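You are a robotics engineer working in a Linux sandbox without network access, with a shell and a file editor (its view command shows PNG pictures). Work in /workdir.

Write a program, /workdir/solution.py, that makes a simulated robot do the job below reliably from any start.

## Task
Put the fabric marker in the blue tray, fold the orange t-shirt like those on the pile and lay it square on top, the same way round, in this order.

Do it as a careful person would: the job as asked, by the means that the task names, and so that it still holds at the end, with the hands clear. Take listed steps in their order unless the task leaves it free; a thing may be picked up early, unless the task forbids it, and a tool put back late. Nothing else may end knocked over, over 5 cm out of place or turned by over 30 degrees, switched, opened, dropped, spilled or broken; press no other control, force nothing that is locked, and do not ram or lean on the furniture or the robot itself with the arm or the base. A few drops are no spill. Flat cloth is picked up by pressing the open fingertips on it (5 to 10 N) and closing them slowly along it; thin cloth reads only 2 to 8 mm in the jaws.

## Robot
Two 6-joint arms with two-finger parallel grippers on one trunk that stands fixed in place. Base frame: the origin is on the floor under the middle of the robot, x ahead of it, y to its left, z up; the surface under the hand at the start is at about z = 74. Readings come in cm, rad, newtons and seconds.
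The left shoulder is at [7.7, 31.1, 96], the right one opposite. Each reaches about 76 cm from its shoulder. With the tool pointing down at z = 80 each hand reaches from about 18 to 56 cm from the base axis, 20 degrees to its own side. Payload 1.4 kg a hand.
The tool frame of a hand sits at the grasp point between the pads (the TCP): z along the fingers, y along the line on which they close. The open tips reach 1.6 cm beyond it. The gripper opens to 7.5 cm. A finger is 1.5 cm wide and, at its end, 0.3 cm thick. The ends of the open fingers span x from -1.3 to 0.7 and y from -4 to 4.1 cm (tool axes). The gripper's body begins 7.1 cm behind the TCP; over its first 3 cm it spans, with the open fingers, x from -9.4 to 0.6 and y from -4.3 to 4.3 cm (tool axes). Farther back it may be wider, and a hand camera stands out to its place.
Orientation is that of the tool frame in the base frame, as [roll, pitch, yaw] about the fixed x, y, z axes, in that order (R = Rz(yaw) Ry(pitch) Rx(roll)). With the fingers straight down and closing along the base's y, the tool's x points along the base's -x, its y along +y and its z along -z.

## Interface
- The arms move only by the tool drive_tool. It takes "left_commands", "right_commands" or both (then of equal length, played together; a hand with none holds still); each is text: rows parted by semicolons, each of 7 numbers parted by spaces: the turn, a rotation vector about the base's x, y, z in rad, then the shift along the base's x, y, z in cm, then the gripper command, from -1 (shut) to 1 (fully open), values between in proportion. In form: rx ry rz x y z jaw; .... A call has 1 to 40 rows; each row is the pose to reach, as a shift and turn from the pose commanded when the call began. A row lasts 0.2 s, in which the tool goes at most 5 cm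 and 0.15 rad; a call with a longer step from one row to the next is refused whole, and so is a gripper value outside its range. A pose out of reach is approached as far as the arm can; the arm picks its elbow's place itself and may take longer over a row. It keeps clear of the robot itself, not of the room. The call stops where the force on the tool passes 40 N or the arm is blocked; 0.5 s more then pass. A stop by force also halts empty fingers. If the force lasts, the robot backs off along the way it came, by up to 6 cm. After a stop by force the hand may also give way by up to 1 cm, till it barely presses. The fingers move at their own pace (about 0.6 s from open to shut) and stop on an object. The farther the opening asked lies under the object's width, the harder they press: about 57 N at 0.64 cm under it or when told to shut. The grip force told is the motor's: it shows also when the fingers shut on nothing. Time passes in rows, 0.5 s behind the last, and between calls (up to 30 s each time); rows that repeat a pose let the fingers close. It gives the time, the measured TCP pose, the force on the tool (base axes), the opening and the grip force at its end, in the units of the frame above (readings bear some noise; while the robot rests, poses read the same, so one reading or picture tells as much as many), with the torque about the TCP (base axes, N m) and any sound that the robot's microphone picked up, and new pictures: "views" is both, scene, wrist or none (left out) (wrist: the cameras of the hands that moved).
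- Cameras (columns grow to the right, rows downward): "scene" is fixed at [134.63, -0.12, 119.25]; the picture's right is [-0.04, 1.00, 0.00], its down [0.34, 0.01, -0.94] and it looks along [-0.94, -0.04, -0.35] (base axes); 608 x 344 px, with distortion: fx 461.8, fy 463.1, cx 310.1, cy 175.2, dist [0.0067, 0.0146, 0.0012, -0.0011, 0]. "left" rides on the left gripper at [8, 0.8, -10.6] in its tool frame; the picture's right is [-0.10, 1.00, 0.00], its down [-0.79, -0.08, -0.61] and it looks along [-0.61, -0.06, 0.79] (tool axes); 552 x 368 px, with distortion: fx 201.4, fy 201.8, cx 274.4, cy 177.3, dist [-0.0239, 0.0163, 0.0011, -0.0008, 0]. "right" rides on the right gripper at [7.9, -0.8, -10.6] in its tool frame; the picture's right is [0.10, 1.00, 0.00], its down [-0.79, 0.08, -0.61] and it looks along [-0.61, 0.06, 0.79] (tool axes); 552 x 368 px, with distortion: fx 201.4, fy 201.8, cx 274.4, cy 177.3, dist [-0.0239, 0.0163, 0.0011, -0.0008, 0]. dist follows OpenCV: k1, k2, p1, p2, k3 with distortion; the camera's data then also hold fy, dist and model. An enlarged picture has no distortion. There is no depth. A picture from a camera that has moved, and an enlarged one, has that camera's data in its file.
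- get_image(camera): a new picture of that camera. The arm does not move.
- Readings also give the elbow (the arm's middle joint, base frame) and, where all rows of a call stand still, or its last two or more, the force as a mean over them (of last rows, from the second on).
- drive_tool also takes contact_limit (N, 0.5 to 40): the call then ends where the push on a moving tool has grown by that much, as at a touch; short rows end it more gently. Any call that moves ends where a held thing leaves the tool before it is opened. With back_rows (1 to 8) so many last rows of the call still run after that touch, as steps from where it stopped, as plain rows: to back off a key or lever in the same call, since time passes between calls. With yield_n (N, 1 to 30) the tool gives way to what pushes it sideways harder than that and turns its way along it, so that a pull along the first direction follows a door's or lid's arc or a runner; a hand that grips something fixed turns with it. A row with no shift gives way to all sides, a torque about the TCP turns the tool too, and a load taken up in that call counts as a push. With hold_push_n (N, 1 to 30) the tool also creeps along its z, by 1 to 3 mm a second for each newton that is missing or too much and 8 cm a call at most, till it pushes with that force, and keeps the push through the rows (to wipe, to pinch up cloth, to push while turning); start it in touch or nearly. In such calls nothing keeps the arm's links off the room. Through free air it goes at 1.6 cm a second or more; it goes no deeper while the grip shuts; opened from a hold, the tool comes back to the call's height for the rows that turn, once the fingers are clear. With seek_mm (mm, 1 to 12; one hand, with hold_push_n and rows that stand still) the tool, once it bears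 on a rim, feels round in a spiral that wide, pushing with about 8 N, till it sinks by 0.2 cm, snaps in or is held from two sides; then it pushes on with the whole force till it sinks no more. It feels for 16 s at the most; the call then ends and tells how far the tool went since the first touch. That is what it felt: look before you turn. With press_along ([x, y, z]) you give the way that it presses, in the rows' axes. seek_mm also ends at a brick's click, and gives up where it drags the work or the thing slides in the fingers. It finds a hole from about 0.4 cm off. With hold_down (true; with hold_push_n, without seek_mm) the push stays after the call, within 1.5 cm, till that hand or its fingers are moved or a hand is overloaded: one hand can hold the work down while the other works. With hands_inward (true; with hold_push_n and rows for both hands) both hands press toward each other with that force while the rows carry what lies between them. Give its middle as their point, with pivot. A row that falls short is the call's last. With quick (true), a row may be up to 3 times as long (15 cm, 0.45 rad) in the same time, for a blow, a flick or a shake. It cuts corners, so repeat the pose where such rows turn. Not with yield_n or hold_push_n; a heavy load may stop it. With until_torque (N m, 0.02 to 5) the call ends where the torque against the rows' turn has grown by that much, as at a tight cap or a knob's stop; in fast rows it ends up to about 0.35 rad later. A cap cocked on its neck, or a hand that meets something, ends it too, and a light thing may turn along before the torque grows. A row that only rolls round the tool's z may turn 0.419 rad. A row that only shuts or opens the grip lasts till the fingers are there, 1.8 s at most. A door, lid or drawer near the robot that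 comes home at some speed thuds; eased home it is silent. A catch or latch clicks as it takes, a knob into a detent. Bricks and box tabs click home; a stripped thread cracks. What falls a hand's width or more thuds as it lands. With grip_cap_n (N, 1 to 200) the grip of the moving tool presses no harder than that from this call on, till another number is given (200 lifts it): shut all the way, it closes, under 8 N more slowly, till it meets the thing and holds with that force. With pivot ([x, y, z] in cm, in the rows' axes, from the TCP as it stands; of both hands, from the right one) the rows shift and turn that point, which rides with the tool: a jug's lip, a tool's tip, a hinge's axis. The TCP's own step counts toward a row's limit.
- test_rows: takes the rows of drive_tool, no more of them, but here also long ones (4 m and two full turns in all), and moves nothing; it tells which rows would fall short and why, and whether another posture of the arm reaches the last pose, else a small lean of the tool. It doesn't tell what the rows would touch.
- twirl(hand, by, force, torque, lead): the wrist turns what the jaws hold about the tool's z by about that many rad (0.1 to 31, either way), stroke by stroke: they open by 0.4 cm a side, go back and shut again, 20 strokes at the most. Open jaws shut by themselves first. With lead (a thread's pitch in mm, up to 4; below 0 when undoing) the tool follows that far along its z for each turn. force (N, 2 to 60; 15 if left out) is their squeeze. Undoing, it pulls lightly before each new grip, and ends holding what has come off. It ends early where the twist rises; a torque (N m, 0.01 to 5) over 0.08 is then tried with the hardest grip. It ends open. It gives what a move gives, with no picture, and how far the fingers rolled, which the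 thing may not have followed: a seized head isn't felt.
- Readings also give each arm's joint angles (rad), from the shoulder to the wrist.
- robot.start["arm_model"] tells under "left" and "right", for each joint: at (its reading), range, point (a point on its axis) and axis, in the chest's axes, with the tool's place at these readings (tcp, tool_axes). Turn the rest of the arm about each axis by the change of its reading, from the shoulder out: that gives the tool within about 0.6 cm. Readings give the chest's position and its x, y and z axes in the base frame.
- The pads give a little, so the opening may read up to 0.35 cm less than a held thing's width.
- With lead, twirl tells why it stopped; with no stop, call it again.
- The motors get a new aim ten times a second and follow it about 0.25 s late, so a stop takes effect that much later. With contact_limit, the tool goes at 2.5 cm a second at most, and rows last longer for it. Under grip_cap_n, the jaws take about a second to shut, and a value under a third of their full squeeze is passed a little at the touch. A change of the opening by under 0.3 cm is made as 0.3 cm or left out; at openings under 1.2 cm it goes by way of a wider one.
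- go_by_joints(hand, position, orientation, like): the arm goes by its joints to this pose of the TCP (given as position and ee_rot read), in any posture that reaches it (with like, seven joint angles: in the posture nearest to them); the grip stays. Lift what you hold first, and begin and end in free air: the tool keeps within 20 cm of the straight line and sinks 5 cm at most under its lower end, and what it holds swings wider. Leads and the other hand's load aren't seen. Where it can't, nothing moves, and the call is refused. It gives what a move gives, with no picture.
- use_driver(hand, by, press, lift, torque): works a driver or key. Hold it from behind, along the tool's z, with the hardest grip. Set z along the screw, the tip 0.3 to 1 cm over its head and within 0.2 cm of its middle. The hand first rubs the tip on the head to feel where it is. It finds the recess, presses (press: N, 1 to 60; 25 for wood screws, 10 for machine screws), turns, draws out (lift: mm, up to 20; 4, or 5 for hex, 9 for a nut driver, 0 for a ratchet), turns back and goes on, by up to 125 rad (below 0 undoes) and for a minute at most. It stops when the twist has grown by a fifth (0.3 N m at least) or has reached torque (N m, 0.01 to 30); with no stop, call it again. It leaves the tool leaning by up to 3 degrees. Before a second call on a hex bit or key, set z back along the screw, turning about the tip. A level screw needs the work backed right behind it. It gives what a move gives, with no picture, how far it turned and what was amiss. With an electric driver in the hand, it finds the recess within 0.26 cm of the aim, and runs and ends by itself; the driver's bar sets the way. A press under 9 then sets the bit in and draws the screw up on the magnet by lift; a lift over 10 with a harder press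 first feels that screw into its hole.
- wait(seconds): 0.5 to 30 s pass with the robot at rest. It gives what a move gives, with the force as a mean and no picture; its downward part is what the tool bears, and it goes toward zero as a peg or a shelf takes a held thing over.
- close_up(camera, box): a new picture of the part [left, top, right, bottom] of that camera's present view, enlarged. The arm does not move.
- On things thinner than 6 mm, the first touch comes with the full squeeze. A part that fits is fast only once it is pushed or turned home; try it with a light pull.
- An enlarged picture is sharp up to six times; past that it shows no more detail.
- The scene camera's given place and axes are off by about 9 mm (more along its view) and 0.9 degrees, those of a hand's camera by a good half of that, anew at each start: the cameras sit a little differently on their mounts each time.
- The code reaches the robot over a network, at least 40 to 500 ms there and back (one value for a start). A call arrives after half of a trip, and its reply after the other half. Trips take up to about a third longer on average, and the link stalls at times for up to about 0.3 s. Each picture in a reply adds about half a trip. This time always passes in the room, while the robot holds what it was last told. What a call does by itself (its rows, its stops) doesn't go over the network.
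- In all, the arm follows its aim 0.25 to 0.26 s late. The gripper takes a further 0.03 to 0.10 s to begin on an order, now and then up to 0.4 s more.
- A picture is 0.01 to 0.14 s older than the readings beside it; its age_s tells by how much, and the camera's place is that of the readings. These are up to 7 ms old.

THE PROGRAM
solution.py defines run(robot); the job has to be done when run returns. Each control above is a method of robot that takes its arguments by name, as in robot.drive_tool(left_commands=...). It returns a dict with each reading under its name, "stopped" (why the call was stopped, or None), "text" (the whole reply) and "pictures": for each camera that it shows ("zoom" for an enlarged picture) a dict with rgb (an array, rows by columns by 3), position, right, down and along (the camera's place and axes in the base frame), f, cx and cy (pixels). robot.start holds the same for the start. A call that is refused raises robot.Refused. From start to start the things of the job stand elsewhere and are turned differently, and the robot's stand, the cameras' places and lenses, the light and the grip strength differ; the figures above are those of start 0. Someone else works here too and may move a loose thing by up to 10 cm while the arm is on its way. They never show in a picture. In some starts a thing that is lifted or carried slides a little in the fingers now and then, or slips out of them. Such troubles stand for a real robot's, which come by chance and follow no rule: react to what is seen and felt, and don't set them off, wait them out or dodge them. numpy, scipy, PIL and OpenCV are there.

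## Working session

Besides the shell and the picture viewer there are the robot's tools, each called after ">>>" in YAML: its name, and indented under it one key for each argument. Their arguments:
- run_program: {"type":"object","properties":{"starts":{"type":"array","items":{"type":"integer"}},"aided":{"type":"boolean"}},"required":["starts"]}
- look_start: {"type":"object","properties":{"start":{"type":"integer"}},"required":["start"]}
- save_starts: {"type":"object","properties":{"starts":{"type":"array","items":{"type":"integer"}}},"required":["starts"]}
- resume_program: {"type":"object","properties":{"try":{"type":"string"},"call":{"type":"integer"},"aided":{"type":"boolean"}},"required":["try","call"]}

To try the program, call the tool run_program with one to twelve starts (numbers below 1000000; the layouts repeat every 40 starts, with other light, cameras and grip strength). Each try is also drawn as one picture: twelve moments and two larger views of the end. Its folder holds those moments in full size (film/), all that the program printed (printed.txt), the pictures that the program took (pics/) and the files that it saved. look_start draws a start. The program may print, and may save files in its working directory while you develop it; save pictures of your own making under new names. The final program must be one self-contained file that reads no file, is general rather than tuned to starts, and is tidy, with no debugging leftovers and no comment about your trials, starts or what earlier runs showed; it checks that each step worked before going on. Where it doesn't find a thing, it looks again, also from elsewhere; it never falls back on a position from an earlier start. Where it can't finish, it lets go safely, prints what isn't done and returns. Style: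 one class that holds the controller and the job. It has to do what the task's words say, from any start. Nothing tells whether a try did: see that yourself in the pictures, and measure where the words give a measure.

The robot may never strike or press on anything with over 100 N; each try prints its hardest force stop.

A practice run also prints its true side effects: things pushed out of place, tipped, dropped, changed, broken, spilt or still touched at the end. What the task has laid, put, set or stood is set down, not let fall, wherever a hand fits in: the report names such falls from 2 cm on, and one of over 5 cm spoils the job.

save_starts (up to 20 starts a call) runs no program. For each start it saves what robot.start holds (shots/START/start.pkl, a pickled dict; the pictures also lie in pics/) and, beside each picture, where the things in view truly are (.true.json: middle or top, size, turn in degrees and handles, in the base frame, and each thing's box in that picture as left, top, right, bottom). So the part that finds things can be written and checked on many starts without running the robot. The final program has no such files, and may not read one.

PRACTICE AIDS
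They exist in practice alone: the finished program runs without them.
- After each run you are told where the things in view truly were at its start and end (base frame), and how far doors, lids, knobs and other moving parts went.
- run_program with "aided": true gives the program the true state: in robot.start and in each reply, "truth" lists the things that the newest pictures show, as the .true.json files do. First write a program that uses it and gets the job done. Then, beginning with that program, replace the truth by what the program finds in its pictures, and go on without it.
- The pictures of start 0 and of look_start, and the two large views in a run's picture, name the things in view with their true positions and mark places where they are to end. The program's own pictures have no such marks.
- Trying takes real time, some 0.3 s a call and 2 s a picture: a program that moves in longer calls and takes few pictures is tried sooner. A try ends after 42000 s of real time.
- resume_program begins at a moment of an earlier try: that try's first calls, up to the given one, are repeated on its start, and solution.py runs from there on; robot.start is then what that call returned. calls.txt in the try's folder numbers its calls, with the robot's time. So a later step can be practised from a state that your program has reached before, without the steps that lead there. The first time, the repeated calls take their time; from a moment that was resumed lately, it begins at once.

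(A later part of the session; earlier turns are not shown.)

```bash
cd /workdir; cat src/c_find.py
```

```text
    # ---------------------------------------------------------------- finding things

    def tints(self, view, points):
        """Colours as parts of the bare table's, and which of the points the view shows."""
        colours, shown = self.sample(view, points)
        return (colours + 1) / self.table_colour[view["camera"]], shown

    def blend(self, views, points):
        """The views' tints at a grid of points, each weighed by how sharply it shows them."""
        total, weights = 0, 1e-12
        for view in views:
            tints, shown = self.tints(view, points)
            rays = view["place"] - points
            weight = shown * (min(view["lens"][0, 0], 700) * rays[..., 2] ** 2 / (rays ** 2).sum(axis=2) ** 1.5) ** 3
            total, weights = total + tints * weight[..., None], weights + weight
        return (total / weights[..., None]).astype(np.float32), weights > 1e-9

    @staticmethod
    def hull(mask):
        """The convex hull of a mask's largest cluster."""
        mask = ndimage.binary_opening(mask, np.ones((2, 2)))
        labels, count = ndimage.label(ndimage.binary_dilation(mask, np.ones((9, 9))))
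        filled = np.zeros(mask.shape, np.uint8)
        if count:
            cells = np.argwhere(mask & (labels == np.bincount(labels[mask]).argmax()))
            cv2.fillConvexPoly(filled, cv2.convexHull(cells[:, ::-1].astype(np.int32)), 1)
        return filled > 0

    def patches(self, views, box, heights, has_colour, share=0.6, convex=False):
        """The patches that have a colour at all these heights in that share of the views,
        each as its points, the largest first."""
        mask = True
        for height in heights:
            points = self.grid(box, height, CELLS)
            hits = count = 0
            for view in views:
                tints, shown = self.tints(view, points)
                coloured = self.hull(shown & has_colour(tints)) if convex else has_colour(tints)
                hits, count = hits + (shown & coloured), count + (shown & (coloured | (tints.max(axis=2) > 0.35)))
            mask = mask & (hits > share * count)
        mask = ndimage.binary_opening(ndimage.binary_fill_holes(mask), np.ones((5, 5)))
        labels, count = ndimage.label(mask)
        return sorted((points[labels == k + 1] for k in range(count)), key=len, reverse=True)

    @staticmethod
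    def rectangle(points, angle):
        """Middle, length and width of a patch that lies along this angle."""
        axes = np.array([unit(angle), unit(angle + pi / 2), UP])
        local = points @ axes.T
        spans = []
        for along, across in ((0, 1), (1, 0)):
            lanes = np.round(local[:, across]).astype(int)
            lanes -= lanes.min()
            index = np.unique(lanes)
            spans.append([np.percentile(ndimage.minimum(local[:, along], lanes, index), 30),
                          np.percentile(ndimage.maximum(local[:, along], lanes, index), 70)])
        return np.r_[np.mean(spans, axis=1), local[0, 2]] @ axes, *(np.ptp(spans, axis=1) + 1 / CELLS)

    @staticmethod
    def mirror_axis(points, angles):
        """Of these angles, the one about which a patch is most alike on both sides, and how alike."""
        xy = (points[:, :2] - points[:, :2].mean(axis=0)) * CELLS
        half = int(np.ceil(np.linalg.norm(xy, axis=1).max())) + 3
        origin = xy[0] - np.round(xy[0]) - half
        mask = np.zeros((2 * half + 1,) * 2, np.float32)
        mask[tuple(np.round(xy - origin).astype(int).T)] = 1
        likeness = []
        for angle in angles:
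            across = unit(angle + pi / 2)[:2]
            mirrored = xy[::3] - 2 * np.outer(xy[::3] @ across, across)
            likeness.append(ndimage.map_coordinates(mask, (mirrored - origin).T, order=1).mean())
        return angles[np.argmax(likeness)], max(likeness)

    @staticmethod
    def long_axis(points):
        _, size, degrees = cv2.minAreaRect(points[:, :2].astype(np.float32))
        return np.radians(degrees) + (size[0] < size[1]) * pi / 2

    def find_shirt(self, views):
        """The flat shirt: the middle of its hem, its angle toward the collar, and its measures."""
        found = self.patches(views, BENCH, [TABLE + CLOTH / 2], is_orange)
        if not found or len(found[0]) < 800 * CELLS ** 2:
            return None
        points = found[0]
        angle = self.mirror_axis(points, np.arange(0, pi, 0.04))[0]
        angle, likeness = self.mirror_axis(points, angle + np.arange(-0.04, 0.04, 0.003))
        middle = points.mean(axis=0)
        u, v = (points - middle) @ unit(angle), (points - middle) @ unit(angle + pi / 2)
        if u[abs(v) > 0.9 * abs(v).max()].mean() < 0:
            angle, u, v = angle + pi, -u, -v
        hem = np.median([u[abs(v - lane) < 0.5].min() for lane in range(-10, 11, 2)])
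        if likeness < 0.95:
            return None
        collar = np.percentile(u, 99.9)
        return {"points": points, "hem": middle + unit(angle) * hem, "angle": wrap(angle), "u": u - hem, "v": v,
                "length": collar - hem, "half_span": np.ptp(v) / 2,
                "chest": self.texture(views, middle + unit(angle) * (collar - 11), angle, (9, 6))[0]}

    def texture(self, views, middle, angle, half_size):
        """The fine pattern of a level rectangle."""
        local = self.grid((-half_size[0], half_size[0], -half_size[1], half_size[1]), 0.0, CELLS)
        tints, shown = self.blend(views, middle + local @ turn(UP * angle).T)
        level = np.log(np.where(shown, tints[..., 0], np.median(tints[..., 0][shown]) if shown.any() else 1))
        return cv2.GaussianBlur(level, (0, 0), 1) - cv2.GaussianBlur(level, (0, 0), 5), shown

    def height_of(self, views, middle, angle, half_size, heights):
        """The height at which the views agree best on the pattern of a level rectangle."""
        scores = []
        for height in heights:
            seen = [self.texture([view], np.r_[middle[:2], height], angle, half_size) for view in views]
            seen = [pattern * shown / (np.linalg.norm(pattern * shown) + 1e-6) for pattern, shown in seen if shown.mean() > 0.4]
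            scores.append(((sum(seen) ** 2).sum() - len(seen)) / len(seen) / (len(seen) - 1) if len(seen) > 1 else 0)
        return heights[np.argmax(scores)], max(scores)

    def find_chest(self, views, middle, angle):
        """How well the shirt's collar and print show on a level rectangle, and where from its middle."""
        match = cv2.matchTemplate(self.texture(views, middle, angle, (14, 11))[0], self.shirt["chest"], cv2.TM_CCOEFF_NORMED)
        return match.max(), np.array(np.unravel_index(match.argmax(), match.shape)) / CELLS - 5

    def find_pile(self, views):
        """The pile's top: its middle, its angle toward the collar, its length and its width."""
        found = [points for points in self.patches(views, BENCH, [TABLE + 1.5], is_orange, 0.75)
                 if 200 < len(points) / CELLS ** 2 < 750]
        if not found:
            return None
        middle, angle = found[0].mean(axis=0), self.long_axis(found[0])
        top, agreement = self.height_of(views, middle, angle, (8, 7), TABLE + np.arange(1.5, 16, 0.5))
        top = self.height_of(views, middle, angle, (8, 7), top + np.arange(-0.4, 0.5, 0.1))[0]
        found = self.patches(views, around(middle, 18), [top - 0.8], is_orange, 0.85)
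        if agreement < 0.15 or not found:
            return None
        points, angle = found[0], self.long_axis(found[0])
        middle = np.r_[points.mean(axis=0)[:2], top]
        angles = angle + np.arange(4) * pi / 2
        angle = angles[np.argmax([self.find_chest(views, middle, a)[0] for a in angles])]
        angle = self.mirror_axis(points, angle + np.arange(-0.12, 0.12, 0.005))[0]
        middle, length, width = self.rectangle(points, angle)
        return {"points": points, "middle": np.r_[middle[:2], top], "angle": wrap(angle), "length": length, "width": width}

    def find_tray(self, views):
        box = (BENCH[0], BENCH[1] + 4, BENCH[2] - 6, BENCH[3])
        found = self.patches(views, box, [TABLE, TABLE + TRAY_RIM], is_blue, convex=True)
        if not found or len(found[0]) < 90 * CELLS ** 2:
            return None
        angle = self.long_axis(found[0])
        middle, length, width = self.rectangle(found[0], angle)
        return {"points": found[0], "middle": np.r_[middle[:2], TABLE + TRAY_FLOOR], "angle": angle,
                "length": length, "width": width}

    def find_marker(self, views, box=BENCH, floor=TABLE):
        """The marker, known by a black cap with a light barrel behind it."""
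        scale = 6.0
        points = self.grid(box, floor + MARKER_WIDTH / 2, scale)
        tints, shown = self.blend(views, points)
        tints = cv2.blur(tints, (3, 3))
        grey = shown & (tints.max(axis=2) < 1.7 * tints.min(axis=2))
        caps = []
        for limit in (0.35, 0.48, 0.62):
            labels, count = ndimage.label(ndimage.binary_opening(grey & (tints.max(axis=2) < limit), np.ones((5, 5))))
            caps += [points[labels == k + 1].mean(axis=0) for k in range(count) if 5 < (labels == k + 1).sum() / scale ** 2 < 24]
        level = np.where(shown, np.log(tints.min(axis=2) + 0.1), np.nan)
        angles, sideways = (a.ravel() for a in np.meshgrid(np.arange(0, 2 * pi, 0.03), np.arange(-0.4, 0.5, 0.2)))
        ahead, beside = np.c_[np.cos(angles), np.sin(angles)], np.c_[-np.sin(angles), np.cos(angles)]
        best = None
        for cap in caps:
            def strip(begin, end, offset):
                xy = (cap[:2] + ahead * np.linspace(begin, end, 12)[:, None, None] + beside * (sideways + offset)[:, None])
                values = ndimage.map_coordinates(level, np.moveaxis(xy - [box[0], box[2]], 2, 0) * scale, order=1, cval=np.nan)
                known = np.isfinite(values)
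                return np.where(known.sum(axis=0) >= 6, np.nansum(values, axis=0) / np.maximum(known.sum(axis=0), 1), np.nan)
            end = MARKER_LENGTH - MARKER_CAP / 2 - 0.6
            barrel = sum(strip(MARKER_CAP / 2 + 0.6, end, offset) for offset in (-0.45, 0, 0.45)) / 3
            flanks = sum(strip(MARKER_CAP / 2 + 0.6, end, offset) for offset in (-1.15, 1.15)) / 2
            dark = sum(strip(-1.9, 1.9, offset) for offset in (-0.4, 0.4)) / 2
            scores = np.nan_to_num(np.minimum(barrel - flanks, 0.5) + 0.3 * (barrel - dark), nan=-1)
            i = scores.argmax()
            if barrel[i] - flanks[i] > 0.07 and barrel[i] - dark[i] > 0.5 and (best is None or scores[i] > best["score"]):
                middle = cap[:2] + ahead[i] * (MARKER_LENGTH / 2 - 2) + beside[i] * sideways[i]
                best = {"middle": np.r_[middle, floor], "angle": angles[i], "score": scores[i]}
        return best

    def search(self, name, find, views):
        """Find a thing in these views or, failing that, in new ones from all over the bench."""
        found = find(views)
        for shift in ((0, 0, 0), (4, 0, 3)):
            if found is None:
                found = find(self.tour(self.look, shift) + self.scene_views())
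        if found is None:
            raise Failed(f"the {name} was not found")
        return found

    def still_there(self, thing, views, has_colour):
        """Whether new views show a thing's colour where it was found."""
        points = thing["points"][None, ::len(thing["points"]) // 4000 + 1]
        tints, shown = self.blend(views, points)
        return (has_colour(tints) | (tints.max(axis=2) < 0.5))[shown].sum() > 0.96 * shown.sum()
```

```bash
cd /workdir; cat src/d_marker.py src/f_run.py
```

```text
    # ---------------------------------------------------------------- the marker

    CARRY_HEIGHT = 4.2
    MARKER_OPENING = 4.4

    @staticmethod
    def marker_pose(middle, yaw, pitch, roll):
        """Where the hand is when it holds the marker lying on this point; roll turns it about its length."""
        axes = turn(unit(yaw) * roll) @ tool(yaw, pitch)
        return middle + UP * MARKER_WIDTH / 2 + axes[:, 2] * 0.55, axes

    def plan_hold(self, hand, middle, angle, pitches, most_roll):
        """The most upright (yaw, pitch, roll) with which a hand can be at a marker lying there."""
        heading = atan2(*(middle - SHOULDER[hand])[1::-1])
        holds = [(heading + wrap(angle + flip - heading), pitch, roll) for flip in (0, pi) for pitch in pitches
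                 for roll in np.arange(-7, 8) * 0.1 if abs(roll) <= most_roll]
        for hold in sorted(holds, key=lambda h: h[1] + 2 * abs(h[2]) + 0.1 * abs(h[0] - heading)):
            tip, axes = self.marker_pose(middle, *hold)
            if abs(hold[0] - heading) < 2 and self.reaches(hand, tip + UP * self.CARRY_HEIGHT, axes):
                return hold
        return None

    def plan_pick(self, hand, marker):
        return self.plan_hold(hand, marker["middle"], marker["angle"], np.arange(8) * 0.1, 0.25 if hand == "right" else 0.55)

    @staticmethod
    def lies_on(point, thing):
        return np.linalg.norm(thing["points"][:, :2] - point[:2], axis=1).min() < 0.5

    def locate_marker(self, views, tray, box=BENCH):
        """The marker, with the height of what it lies on."""
        marker = self.find_marker(views, box)
        if marker and (self.lies_on(marker["middle"], tray) or self.lies_on(marker["middle"], self.shirt)):
            return self.find_marker(views, around(marker["middle"], 12), TABLE + TRAY_FLOOR)
        return marker

    @staticmethod
    def in_tray(marker, tray):
        ends = marker["middle"] + np.outer([-0.5, 0.5], unit(marker["angle"]) * MARKER_LENGTH) - tray["middle"]
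        return (abs(ends @ unit(tray["angle"])).max() < tray["length"] / 2
                and abs(ends @ unit(tray["angle"] + pi / 2)).max() < tray["width"] / 2)

    @staticmethod
    def has_moved(tray, seen):
        """Whether a tray that may be partly hidden is seen somewhere else."""
        hidden = abs(seen["length"] - tray["length"]) + abs(seen["width"] - tray["width"])
        return (np.linalg.norm(seen["middle"] - tray["middle"]) > 1 + hidden
                or abs(wrap(seen["angle"] - tray["angle"], pi)) > 0.12 + 0.1 * hidden)

    def relay_spot(self):
        """A bare place where the left hand can lay the marker pointing at the right shoulder."""
        cloth = self.shirt["points"][::7]
        spots = self.grid((28, 46, 0, 45), TABLE, 1.0).reshape(-1, 3)
        for spot in spots[np.argsort(np.linalg.norm(spots - SHOULDER["right"], axis=1))]:
            angle = atan2(*(spot - SHOULDER["right"])[1::-1])
            if hypot(*(spot - SHOULDER["left"])[:2]) > 19 and all(
                    np.linalg.norm(cloth - spot - unit(angle) * along, axis=1).min() > 2 for along in (-7, 0, 7)):
                return {"middle": spot, "angle": angle}
        raise Failed("there is no room to pass the marker on")

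    def pick_marker(self, hand, marker, tray):
        """Grip the marker where it is seen from just above. Gives the hold, or None."""
        for _ in range(4):
            hold = marker and self.plan_pick(hand, marker)
            if hold is None:
                return None
            tip, axes = self.marker_pose(marker["middle"], *hold)
            above = tip - axes[:, 2] * 8
            over = [(np.r_[above[:2], 90], axes, OPEN)] if np.linalg.norm(above - self.goal[hand][0]) > 12 else []
            self.must_move(**{hand: over + [(above, axes, OPEN)]})
            self.settle(hand)
            before, marker = marker, self.locate_marker([self.look(hand)], tray, around(marker["middle"], 18))
            if marker and np.linalg.norm(marker["middle"] - before["middle"]) < 2.5:
                hold = (hold[0] + wrap(marker["angle"] - hold[0], pi), *hold[1:])
                if abs(wrap(marker["angle"] - before["angle"], pi)) < 0.25:
                    break
        else:
            return None
        tip, axes = self.marker_pose(marker["middle"], *hold)
        self.must_move(2.5, **{hand: [(tip - axes[:, 2] * 4, axes, self.MARKER_OPENING)]})
        self.settle(hand)
        self.lower(hand, tip, axes)
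        self.must_move(**{hand: [(None, None, 2.6), (None, None, 0.0)]})
        if not self.holds_marker(hand):
            return None
        self.must_move(1.5, **{hand: [(tip + UP * self.CARRY_HEIGHT, None, None)]})
        return (marker["middle"], *hold) if self.holds_marker(hand) else None

    def lower(self, hand, tip, axes):
        """Come down on a place ever more slowly; a touch may end it early."""
        self.move(1.0, 0.0, **{hand: [(tip + UP * height, axes, None) for height in (1.7, 1.2, 0.85, 0.6, 0.38, 0.18, 0.0)]})

    def holds_marker(self, hand):
        return 0.9 < self.opening(hand) < 2.8

    def carry_marker(self, hand, held, place):
        """Carry the marker low, level and round the pile, till it is over the place. Gives the new hold."""
        hold = self.plan_hold(hand, place["middle"], place["angle"], [held[2]], 0.75)
        if hold is None:
            raise Failed(f"the {hand} hand cannot reach the place for the marker")
        begin, end, pile = held[0], place["middle"], np.r_[self.pile["middle"][:2], TABLE]
        way = end - begin
        nearest = begin + way * np.clip((pile - begin) @ way / max(way @ way, 1), 0.3, 0.7)
        corner = pile + (nearest - pile) * max(1, 26 / np.linalg.norm(nearest - pile))
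        legs = np.cumsum([0, np.linalg.norm(corner - begin), np.linalg.norm(end - corner)])
        path = []
        for t in eased(max(int(legs[2] / 3.2), int(abs(hold[0] - held[1]) / 0.08)) + 3):
            point = np.array([np.interp(t * legs[2], legs, column) for column in zip(begin, corner, end)])
            turned = np.add(held[1:], np.subtract(hold, held[1:]) * min(1, 1.25 * t))
            path.append((*self.marker_pose(point + UP * self.CARRY_HEIGHT, *turned), 0.0))
        if not self.move(4.0, 0.0, **{hand: path}) and self.holds_marker(hand):
            self.must_move(1.5, **self.not_reached)
        return (end, *hold)

    def set_marker_down(self, hand, held):
        self.settle(hand)
        tip, axes = self.marker_pose(*held)
        self.lower(hand, tip - UP * 0.1, axes)
        width = self.opening(hand) + 1.1
        self.must_move(1.2, **{hand: [(None, None, width), (None, None, None), (tip - axes[:, 2] * 4, None, None)]})

    def rise(self, hand):
        """Draw a hand back and up from what it worked on, and look at that."""
        tip, axes, _ = self.goal[hand]
        clear = tip - axes[:, 2] * 4
        self.must_move(3.0, **{hand: [(clear, None, max(self.opening(hand), 2.5)), (clear - axes[:, 2] * 3 + UP * 3, None, OPEN)]})
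        view = self.look(hand)
        self.must_move(**{hand: [(np.r_[self.goal[hand][0][:2], 92], None, None), self.rest_pose(hand)]})
        return view

    def stow_marker(self, views):
        """Bring the marker into the tray; where the right hand cannot reach it, the left passes it on."""
        tray = self.search("tray", self.find_tray, views[-2:])
        for _ in range(9):
            marker = self.search("marker", lambda seen: self.locate_marker(seen, tray), views)
            if self.in_tray(marker, tray):
                return
            hand = "right" if self.plan_pick("right", marker) else "left"
            held = self.pick_marker(hand, marker, tray)
            if held and hand == "left":
                held = self.carry_marker(hand, held, self.relay_spot())
            elif held:
                for _ in range(3):
                    held = self.carry_marker(hand, held, tray)
                    seen = self.find_tray([self.scene_view(around(tray["middle"], 24))])
                    if not (seen and self.has_moved(tray, seen) and self.holds_marker(hand)):
                        break
                    tray = seen
            if held and self.holds_marker(hand):
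                self.set_marker_down(hand, held)
            views = [self.rise(hand)] + self.scene_views()
            tray = self.search("tray", self.find_tray, views[-2:])
        raise Failed("the marker did not get into the tray")

    # ---------------------------------------------------------------- the job

    def work(self):
        views = self.survey()
        self.shirt = self.search("shirt", self.find_shirt, views)
        self.pile = self.search("pile", self.find_pile, views)
        self.stow_marker(views)
        self.fold_sides()
        self.fold_onto_pile(self.look_at_strip())
        self.look_at_pile()


def run(robot):
    ShirtFolder(robot).work()
```

```bash
cd /workdir; cat src/e_fold.py; cat dev/d_log.py dev/build.sh dev/var.py
```

```text
    # ---------------------------------------------------------------- the shirt

    FOLD_PLACE, FOLD_ANGLE = np.array([42.8, 4.0, TABLE]), 0.7
    P = dict(line=-0.8, taper=0.0, back=12.0, knee=20.0, bulge=1.5, ratio=1.15, w1=3.2, f1=7.5,
             inset=3.3, pl=0.7, pr=0.5, w2=5.0, f2=8.5, least=0.42, cross=-0.7, taut=0.3, start=1.4, top=0.3, end=1.9,
             bulge2=1.0, low=2.2, rows2=14, toe=0.2, roll=0.12, shift=1.0, hyaw=-0.45, hu=2.4)

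    def pinch(self, grips, width, push, least):
        """Press the open fingertips on the cloth at each hand's (point, axes) and close them along it,
        till each holds at least that thickness."""
        todo = list(grips)
        for _ in range(4):
            self.must_move(2.5, **{hand: [(grips[hand][0] + UP * 2.0, grips[hand][1], width)] for hand in todo})
            self.settle(*todo)
            rows = ([(height, width, 0.0) for height in (1.4, 1.0, 0.65, 0.3, 0.0)]
                    + [(0.0, width, push * part) for part in (0.15, 0.35, 0.65, 1.0, 1.0)]
                    + [(-0.06 * k, width * max(0, 1 - k / 5), push) for k in range(1, 7)])
            if self.move(1.2, [row[2] for row in rows], **{
                    hand: [(grips[hand][0] + UP * height, None, opening) for height, opening, _ in rows] for hand in todo}):
                todo = [hand for hand in todo if self.opening(hand) < least]
            self.must_move(1.2, **{hand: [(grips[hand][0] + UP * 0.6, None, None)] for hand in grips})
            if not todo:
                return
            self.must_move(2.0, **{hand: [(None, None, width), (None, None, None), (grips[hand][0] + UP * 2.5, None, None)]
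                                   for hand in todo})
            width, push = width + 0.7, push + 1
        raise Failed("the cloth could not be pinched")

    def carry(self, poses):
        """Take both hands through these pairs of poses and make sure that they still hold the cloth."""
        self.must_move(4.4, slack=3.0, **{hand: [(*pair[hand], 0.0) for pair in poses] for hand in HANDS})
        if min(self.opening(hand) for hand in HANDS) < 0.04:
            raise Failed("the shirt slipped out of a hand")

    def let_go(self, width, aside):
        self.must_move(3.0, **{hand: [(self.goal[hand][0] + offset, None, width)
                                      for offset in (UP * 0.2, UP * 0.5, UP * 3 + aside, UP * 9 + aside * 1.5)] for hand in HANDS})

    def fold_sides(self):
        """Lift the shirt by its left fold line and lay it to and fro, so that both sides end under its front."""
        P = self.P
        pitches, yaws = {"left": 0.47, "right": -0.5}, {"left": 0.0, "right": P["hyaw"]}
        for _ in range(3):
            shirt = self.shirt
            along, across = unit(shirt["angle"]), unit(shirt["angle"] + pi / 2)
            half = self.pile["width"] / 2 + P["line"]
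            shoulder = shirt["u"][abs(shirt["v"] - half) < 0.4].max()
            grips = {hand: (shirt["hem"] + along * u + across * half + UP * height, tool(shirt["angle"] + yaws[hand], pitches[hand]))
                     for hand, u, height in (("left", shoulder - 2.0, 0.2), ("right", P["hu"], 0.8))}
            self.must_move(left=[(grips["left"][0] + UP * 14, grips["left"][1], P["w1"]), (grips["left"][0] + UP * 9, None, None)],
                           right=[(grips["right"][0] + UP * 17 + along * 6 - across * 18, grips["right"][1], P["w1"]),
                                  (grips["right"][0] + UP * 8 + along * 3 - across * 11, None, None)])
            if self.still_there(shirt, [self.look(hand) for hand in HANDS], is_orange):
                break
            self.shirt = self.search("shirt", self.find_shirt, self.tour(self.look) + self.scene_views())
        for _ in range(3):
            if not self.is_clear("right", grips["right"][0] - along * 0.8, grips["right"][1], P["f1"] + 3):
                grips["right"] = (grips["right"][0] + along * 0.7, grips["right"][1])
        self.must_move(2.5, left=[(grips["left"][0] + UP * 5, None, None), (grips["left"][0] + UP * 2, None, None)],
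                       right=[(grips["right"][0] + UP * 2.5 + along - across * 4, None, None), (grips["right"][0] + UP * 2, None, None)])
        self.pinch(grips, P["w1"], P["f1"], 0.08)
        spacing = np.linalg.norm(grips["left"][0] - grips["right"][0])
        lifted = {"left": (grips["left"][0] + UP * 4.6, grips["left"][1]),
                  "right": (grips["right"][0] + UP * 4.2 - across * 2.5, grips["right"][1])}
        self.carry([{hand: ((lifted[hand][0] + grips[hand][0]) / 2, lifted[hand][1]) for hand in HANDS}, lifted])

        def pair(middle, angle, raised=1.0, roll=0.0):
            return {hand: (middle + unit(angle) * SIDE[hand] * (spacing + 0.3 * raised) / 2,
                           turn(-unit(angle) * roll) @ tool(angle + yaws[hand], pitches[hand] * (1 - raised) + (0.03 + 0.31 * SIDE[hand]) * raised))
                    for hand in HANDS}

        def over_place(sideways, height):
            return self.FOLD_PLACE + unit(self.FOLD_ANGLE + pi / 2) * sideways + UP * height

        hang = shirt["half_span"] + half + 1.1
        knee = np.array([-P["back"], P["knee"] + 2 * (half - 9.7)])
        top = np.array([knee[0] + P["ratio"] * (hang - knee[1]), hang])
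        end = np.array([half - 0.7, 1.3])
        begin, first_angle = sum(pose[0] for pose in lifted.values()) / 2, atan2(*(lifted["left"][0] - lifted["right"][0])[1::-1])
        self.carry([pair(begin + (over_place(*top) - begin) * t,
                         self.FOLD_ANGLE + (first_angle - self.FOLD_ANGLE) * max(0, 1 - t) ** 1.6, t) for t in eased(14)])
        self.carry([pair(over_place(*(top + (knee - top) * t)), self.FOLD_ANGLE) for t in eased(12)])
        self.carry([pair(over_place(*(knee + (end - knee) * t + P["bulge"] * 2.83 * t * (1 - t))), self.FOLD_ANGLE + P["taper"] * t, 1.0, 0.3 * t)
                    for t in eased(13)])
        self.let_go(2.5, unit(self.FOLD_ANGLE + pi / 2))

    def find_strip(self, views):
        """The shirt with its sides folded under: its hem's middle, its angle and its measures."""
        found = self.patches(views, around(self.FOLD_PLACE, 30), [TABLE + CLOTH], is_orange)
        if not found or len(found[0]) < 500 * CELLS ** 2:
            return None
        points = found[0]
        angle = self.mirror_axis(points, self.FOLD_ANGLE + np.arange(-0.3, 0.3, 0.005))[0]
        middle, length, width = self.rectangle(points, angle)
        hem = middle - unit(angle) * length / 2
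        u, v = (points - hem) @ unit(angle), (points - hem) @ unit(angle + pi / 2)
        collar = np.percentile(u, 99.8)
        likeness, offset = self.find_chest(views, hem + unit(angle) * (collar - 11) + UP * CLOTH, angle)
        return {"points": points, "hem": hem, "angle": angle, "u": u, "v": v, "length": collar, "width": width,
                "likeness": likeness, "off_middle": offset[1]}

    def look_at_strip(self):
        along, across = unit(self.FOLD_ANGLE), unit(self.FOLD_ANGLE + pi / 2)
        self.must_move(**{hand: [(self.FOLD_PLACE + across * 17 * SIDE[hand] - along * 2 + UP * 22,
                                  tool(self.FOLD_ANGLE - SIDE[hand] * 1.4, 0.15), OPEN)] for hand in HANDS})
        views = [self.look(hand) for hand in HANDS] + [self.scene_view(around(self.FOLD_PLACE, 25), (TABLE, TABLE + 2))]
        return self.search("shirt", self.find_strip, views)

    def fold_onto_pile(self, strip):
        """Lift the strip by its middle, so that it hangs doubled, and lay it on the pile from the far edge."""
        P = self.P
        pile, pitches = self.pile, {"left": P["pl"], "right": P["pr"]}
        yaws = {"left": -pi / 2, "right": pi / 2 - P["toe"]}
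        crease = strip["length"] / 2 + P["cross"]
        edges = strip["v"][abs(strip["u"] - crease) < 0.5]
        begin = strip["hem"] + unit(strip["angle"]) * crease + unit(strip["angle"] + pi / 2) * (edges.min() + edges.max()) / 2
        spacing = np.ptp(edges) - 2 * P["inset"]

        def pair(middle, angle, taut=P["taut"], roll=0.0):
            return {hand: (middle + unit(angle + pi / 2) * SIDE[hand] * (spacing + taut) / 2,
                           turn(unit(angle + pi / 2) * roll) @ tool(angle + yaws[hand], pitches[hand])) for hand in HANDS}

        begin[2] = TABLE + 2 * CLOTH
        grips = pair(begin, strip["angle"], 0.0)
        self.must_move(**{hand: [(point + UP * 8 + unit(strip["angle"] + pi / 2) * SIDE[hand] * 2, axes, P["w2"])]
                          for hand, (point, axes) in grips.items()})
        self.pinch(grips, P["w2"], P["f2"], P["least"])
        hang = strip["length"] - crease + P["top"]
        lifted = begin + UP * (hang + 1.5)
        self.carry([pair(begin + (lifted - begin) * t, strip["angle"]) for t in eased(11)])
        toward = unit(pile["angle"])
        top = pile["middle"] + toward * (pile["length"] / 2 + 0.9 + P["start"]) + UP * (hang + 0.6)
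        top += unit(pile["angle"] + pi / 2) * P["shift"]
        end = pile["middle"] - toward * (pile["length"] / 2 - P["end"]) + UP * P["low"]
        self.carry([pair(np.r_[(lifted + (top - lifted) * t)[:2], lifted[2] + (top - lifted)[2] * min(1, 2 * t)],
                         strip["angle"] + wrap(pile["angle"] - strip["angle"]) * min(1, 1.3 * t)) for t in eased(17)])
        for parts in (0.92 * eased(P["rows2"]), (0.96, 1.0)):
            self.carry([pair(top + (end - top) * t + (UP - toward) * P["bulge2"] * 2.83 * t * (1 - t), pile["angle"], P["taut"], P["roll"] * t) for t in parts])
            self.settle(*HANDS)
        self.let_go(2.2, toward * 0.4)

    def look_at_pile(self):
        """Take the left hand away and look at the pile from above and from both sides."""
        middle, angle = self.pile["middle"], self.pile["angle"]
        self.must_move(left=[((30, 0, 100), tool(-1.0, 0.3), OPEN), self.rest_pose("left")],
                       right=[(np.r_[middle[:2] + [-3, -6], 99], tool(1.2, 0.1), OPEN)])
        views = []
        for ahead, aside, height, yaw, pitch in ((0, 3, 103, 1.45, -0.22), (-1, 2, 101, -1.3, -0.3)):
            tip = np.r_[middle[:2], height] + unit(angle) * ahead + unit(angle + pi / 2) * aside
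            self.must_move(right=[(tip, tool(angle + yaw, pitch), OPEN)])
            views.append(self.look("right"))
        self.must_move(right=[((27, -45, 103), tool(-0.3), OPEN)])
        return views + [self.scene_view(around(middle, 16), (TABLE, middle[2] + 5))]



# ================= development wrapper =================
import pickle,time,traceback
np.set_printoptions(precision=2,suppress=True,linewidth=220)
class Dev(ShirtFolder):
    def say(s,*a): print(*a,file=s.out)
    def move(s,step,push,**paths):
        import sys
        f=sys._getframe(1); names=[]
        while f and len(names)<2:
            if f.f_code.co_name not in('must_move','move','carry') or 0: names.append(f.f_code.co_name+':%d'%f.f_lineno)
            f=f.f_back
        ok=super().move(step,push,**paths); r=s.last
        o='%s t=%.1f real=%.0f'%(names[0],r['t'],time.time()-s.t0)
        for h in paths:
            p,R=s.true_pose(h); g=s.goal[h]
            o+=' | %s %s d%s a%.0f w%.2f Fz%.0f'%(h[0],p.round(1),(p-g[0]).round(1),np.degrees(np.linalg.norm(turn_vector(R@g[1].T))),s.opening(h),r[h+'_force'][2])
        if not ok: o+=' STOP '+str(r['stopped'])[:40]+'..'+str(r['stopped'])[-260:]+str([k[:5]+str(v) for k,v in r.items() if 'reach' in k])
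        for k in r:
            if 'sound' in k: o+=' [%s: %s]'%(k,r[k])
        s.say(' '.join(o.split())); return ok
    def carry(s,poses):
        try: super().carry(poses)
        finally:
            s.n+=1
            if s.n in SHOTS:
                c=(s.goal['left'][0]+s.goal['right'][0])/2
                s.scene_view(around(c,SHOTS[s.n]),(TABLE,c[2]+4))
    def note(s,name,x):
        s.say('  >',name,x if not isinstance(x,dict) else {k:(np.round(v,2).tolist()) for k,v in x.items() if np.size(v)<5}); return x
    def search(s,name,find,views): return s.note(name,super().search(name,find,views))
    def plan_hold(s,*a):
        h=super().plan_hold(*a); s.say('  > hold',a[0],h and np.round(h,2)); return h
    def look_at_strip(s):
        st=super().look_at_strip(); s.keep['strip']=st
        s.say('  > edges',[(u,round(float(st['v'][abs(st['u']-u)<.5].min()),1),round(float(st['v'][abs(st['u']-u)<.5].max()),1)) for u in (2,10,21,30,38) if (abs(st['u']-u)<.5).any()]); return st
    def look_at_pile(s):
        v=super().look_at_pile(); s.keep['final']=v; return v
    def look(s,h):
        v=super().look(h); s.keep.setdefault('looks',[]).append(v); return v
    def scene_view(s,*a):
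        v=super().scene_view(*a); s.keep.setdefault('zooms',[]).append(v); return v
    def survey(s):
        v=super().survey(); s.keep['survey']=v; return v
SHOTS={3:24,6:14,7:16,9:20}
def run(robot):
    j=Dev(robot); j.out=open('out.txt','w',buffering=1); j.t0=time.time(); j.n=0; j.keep={}
    k=which(robot); j.P=dict(j.P,**VAR.get(k,{})); j.say('layout',k,VAR.get(k))
    try: (WORK(j) if 'WORK' in globals() else j.work())
    except Exception: j.say(traceback.format_exc()[-900:])
    j.out.close()
    pickle.dump({a:b for a,b in j.__dict__.items() if a not in('robot','sift','out','last','map_views')},open('state.pkl','wb'))
#!/bin/bash
cd /workdir; (cat src/*.py dev/d_log.py; head -4 dev/keys.py; cat dev/var.py) > solution.py; python3 -c "import ast;ast.parse(open('solution.py').read())"
VAR={k:[{},dict(inset=2.8,w2=4.4),dict(pr=0.3)][k%3] for k in range(40)}
```

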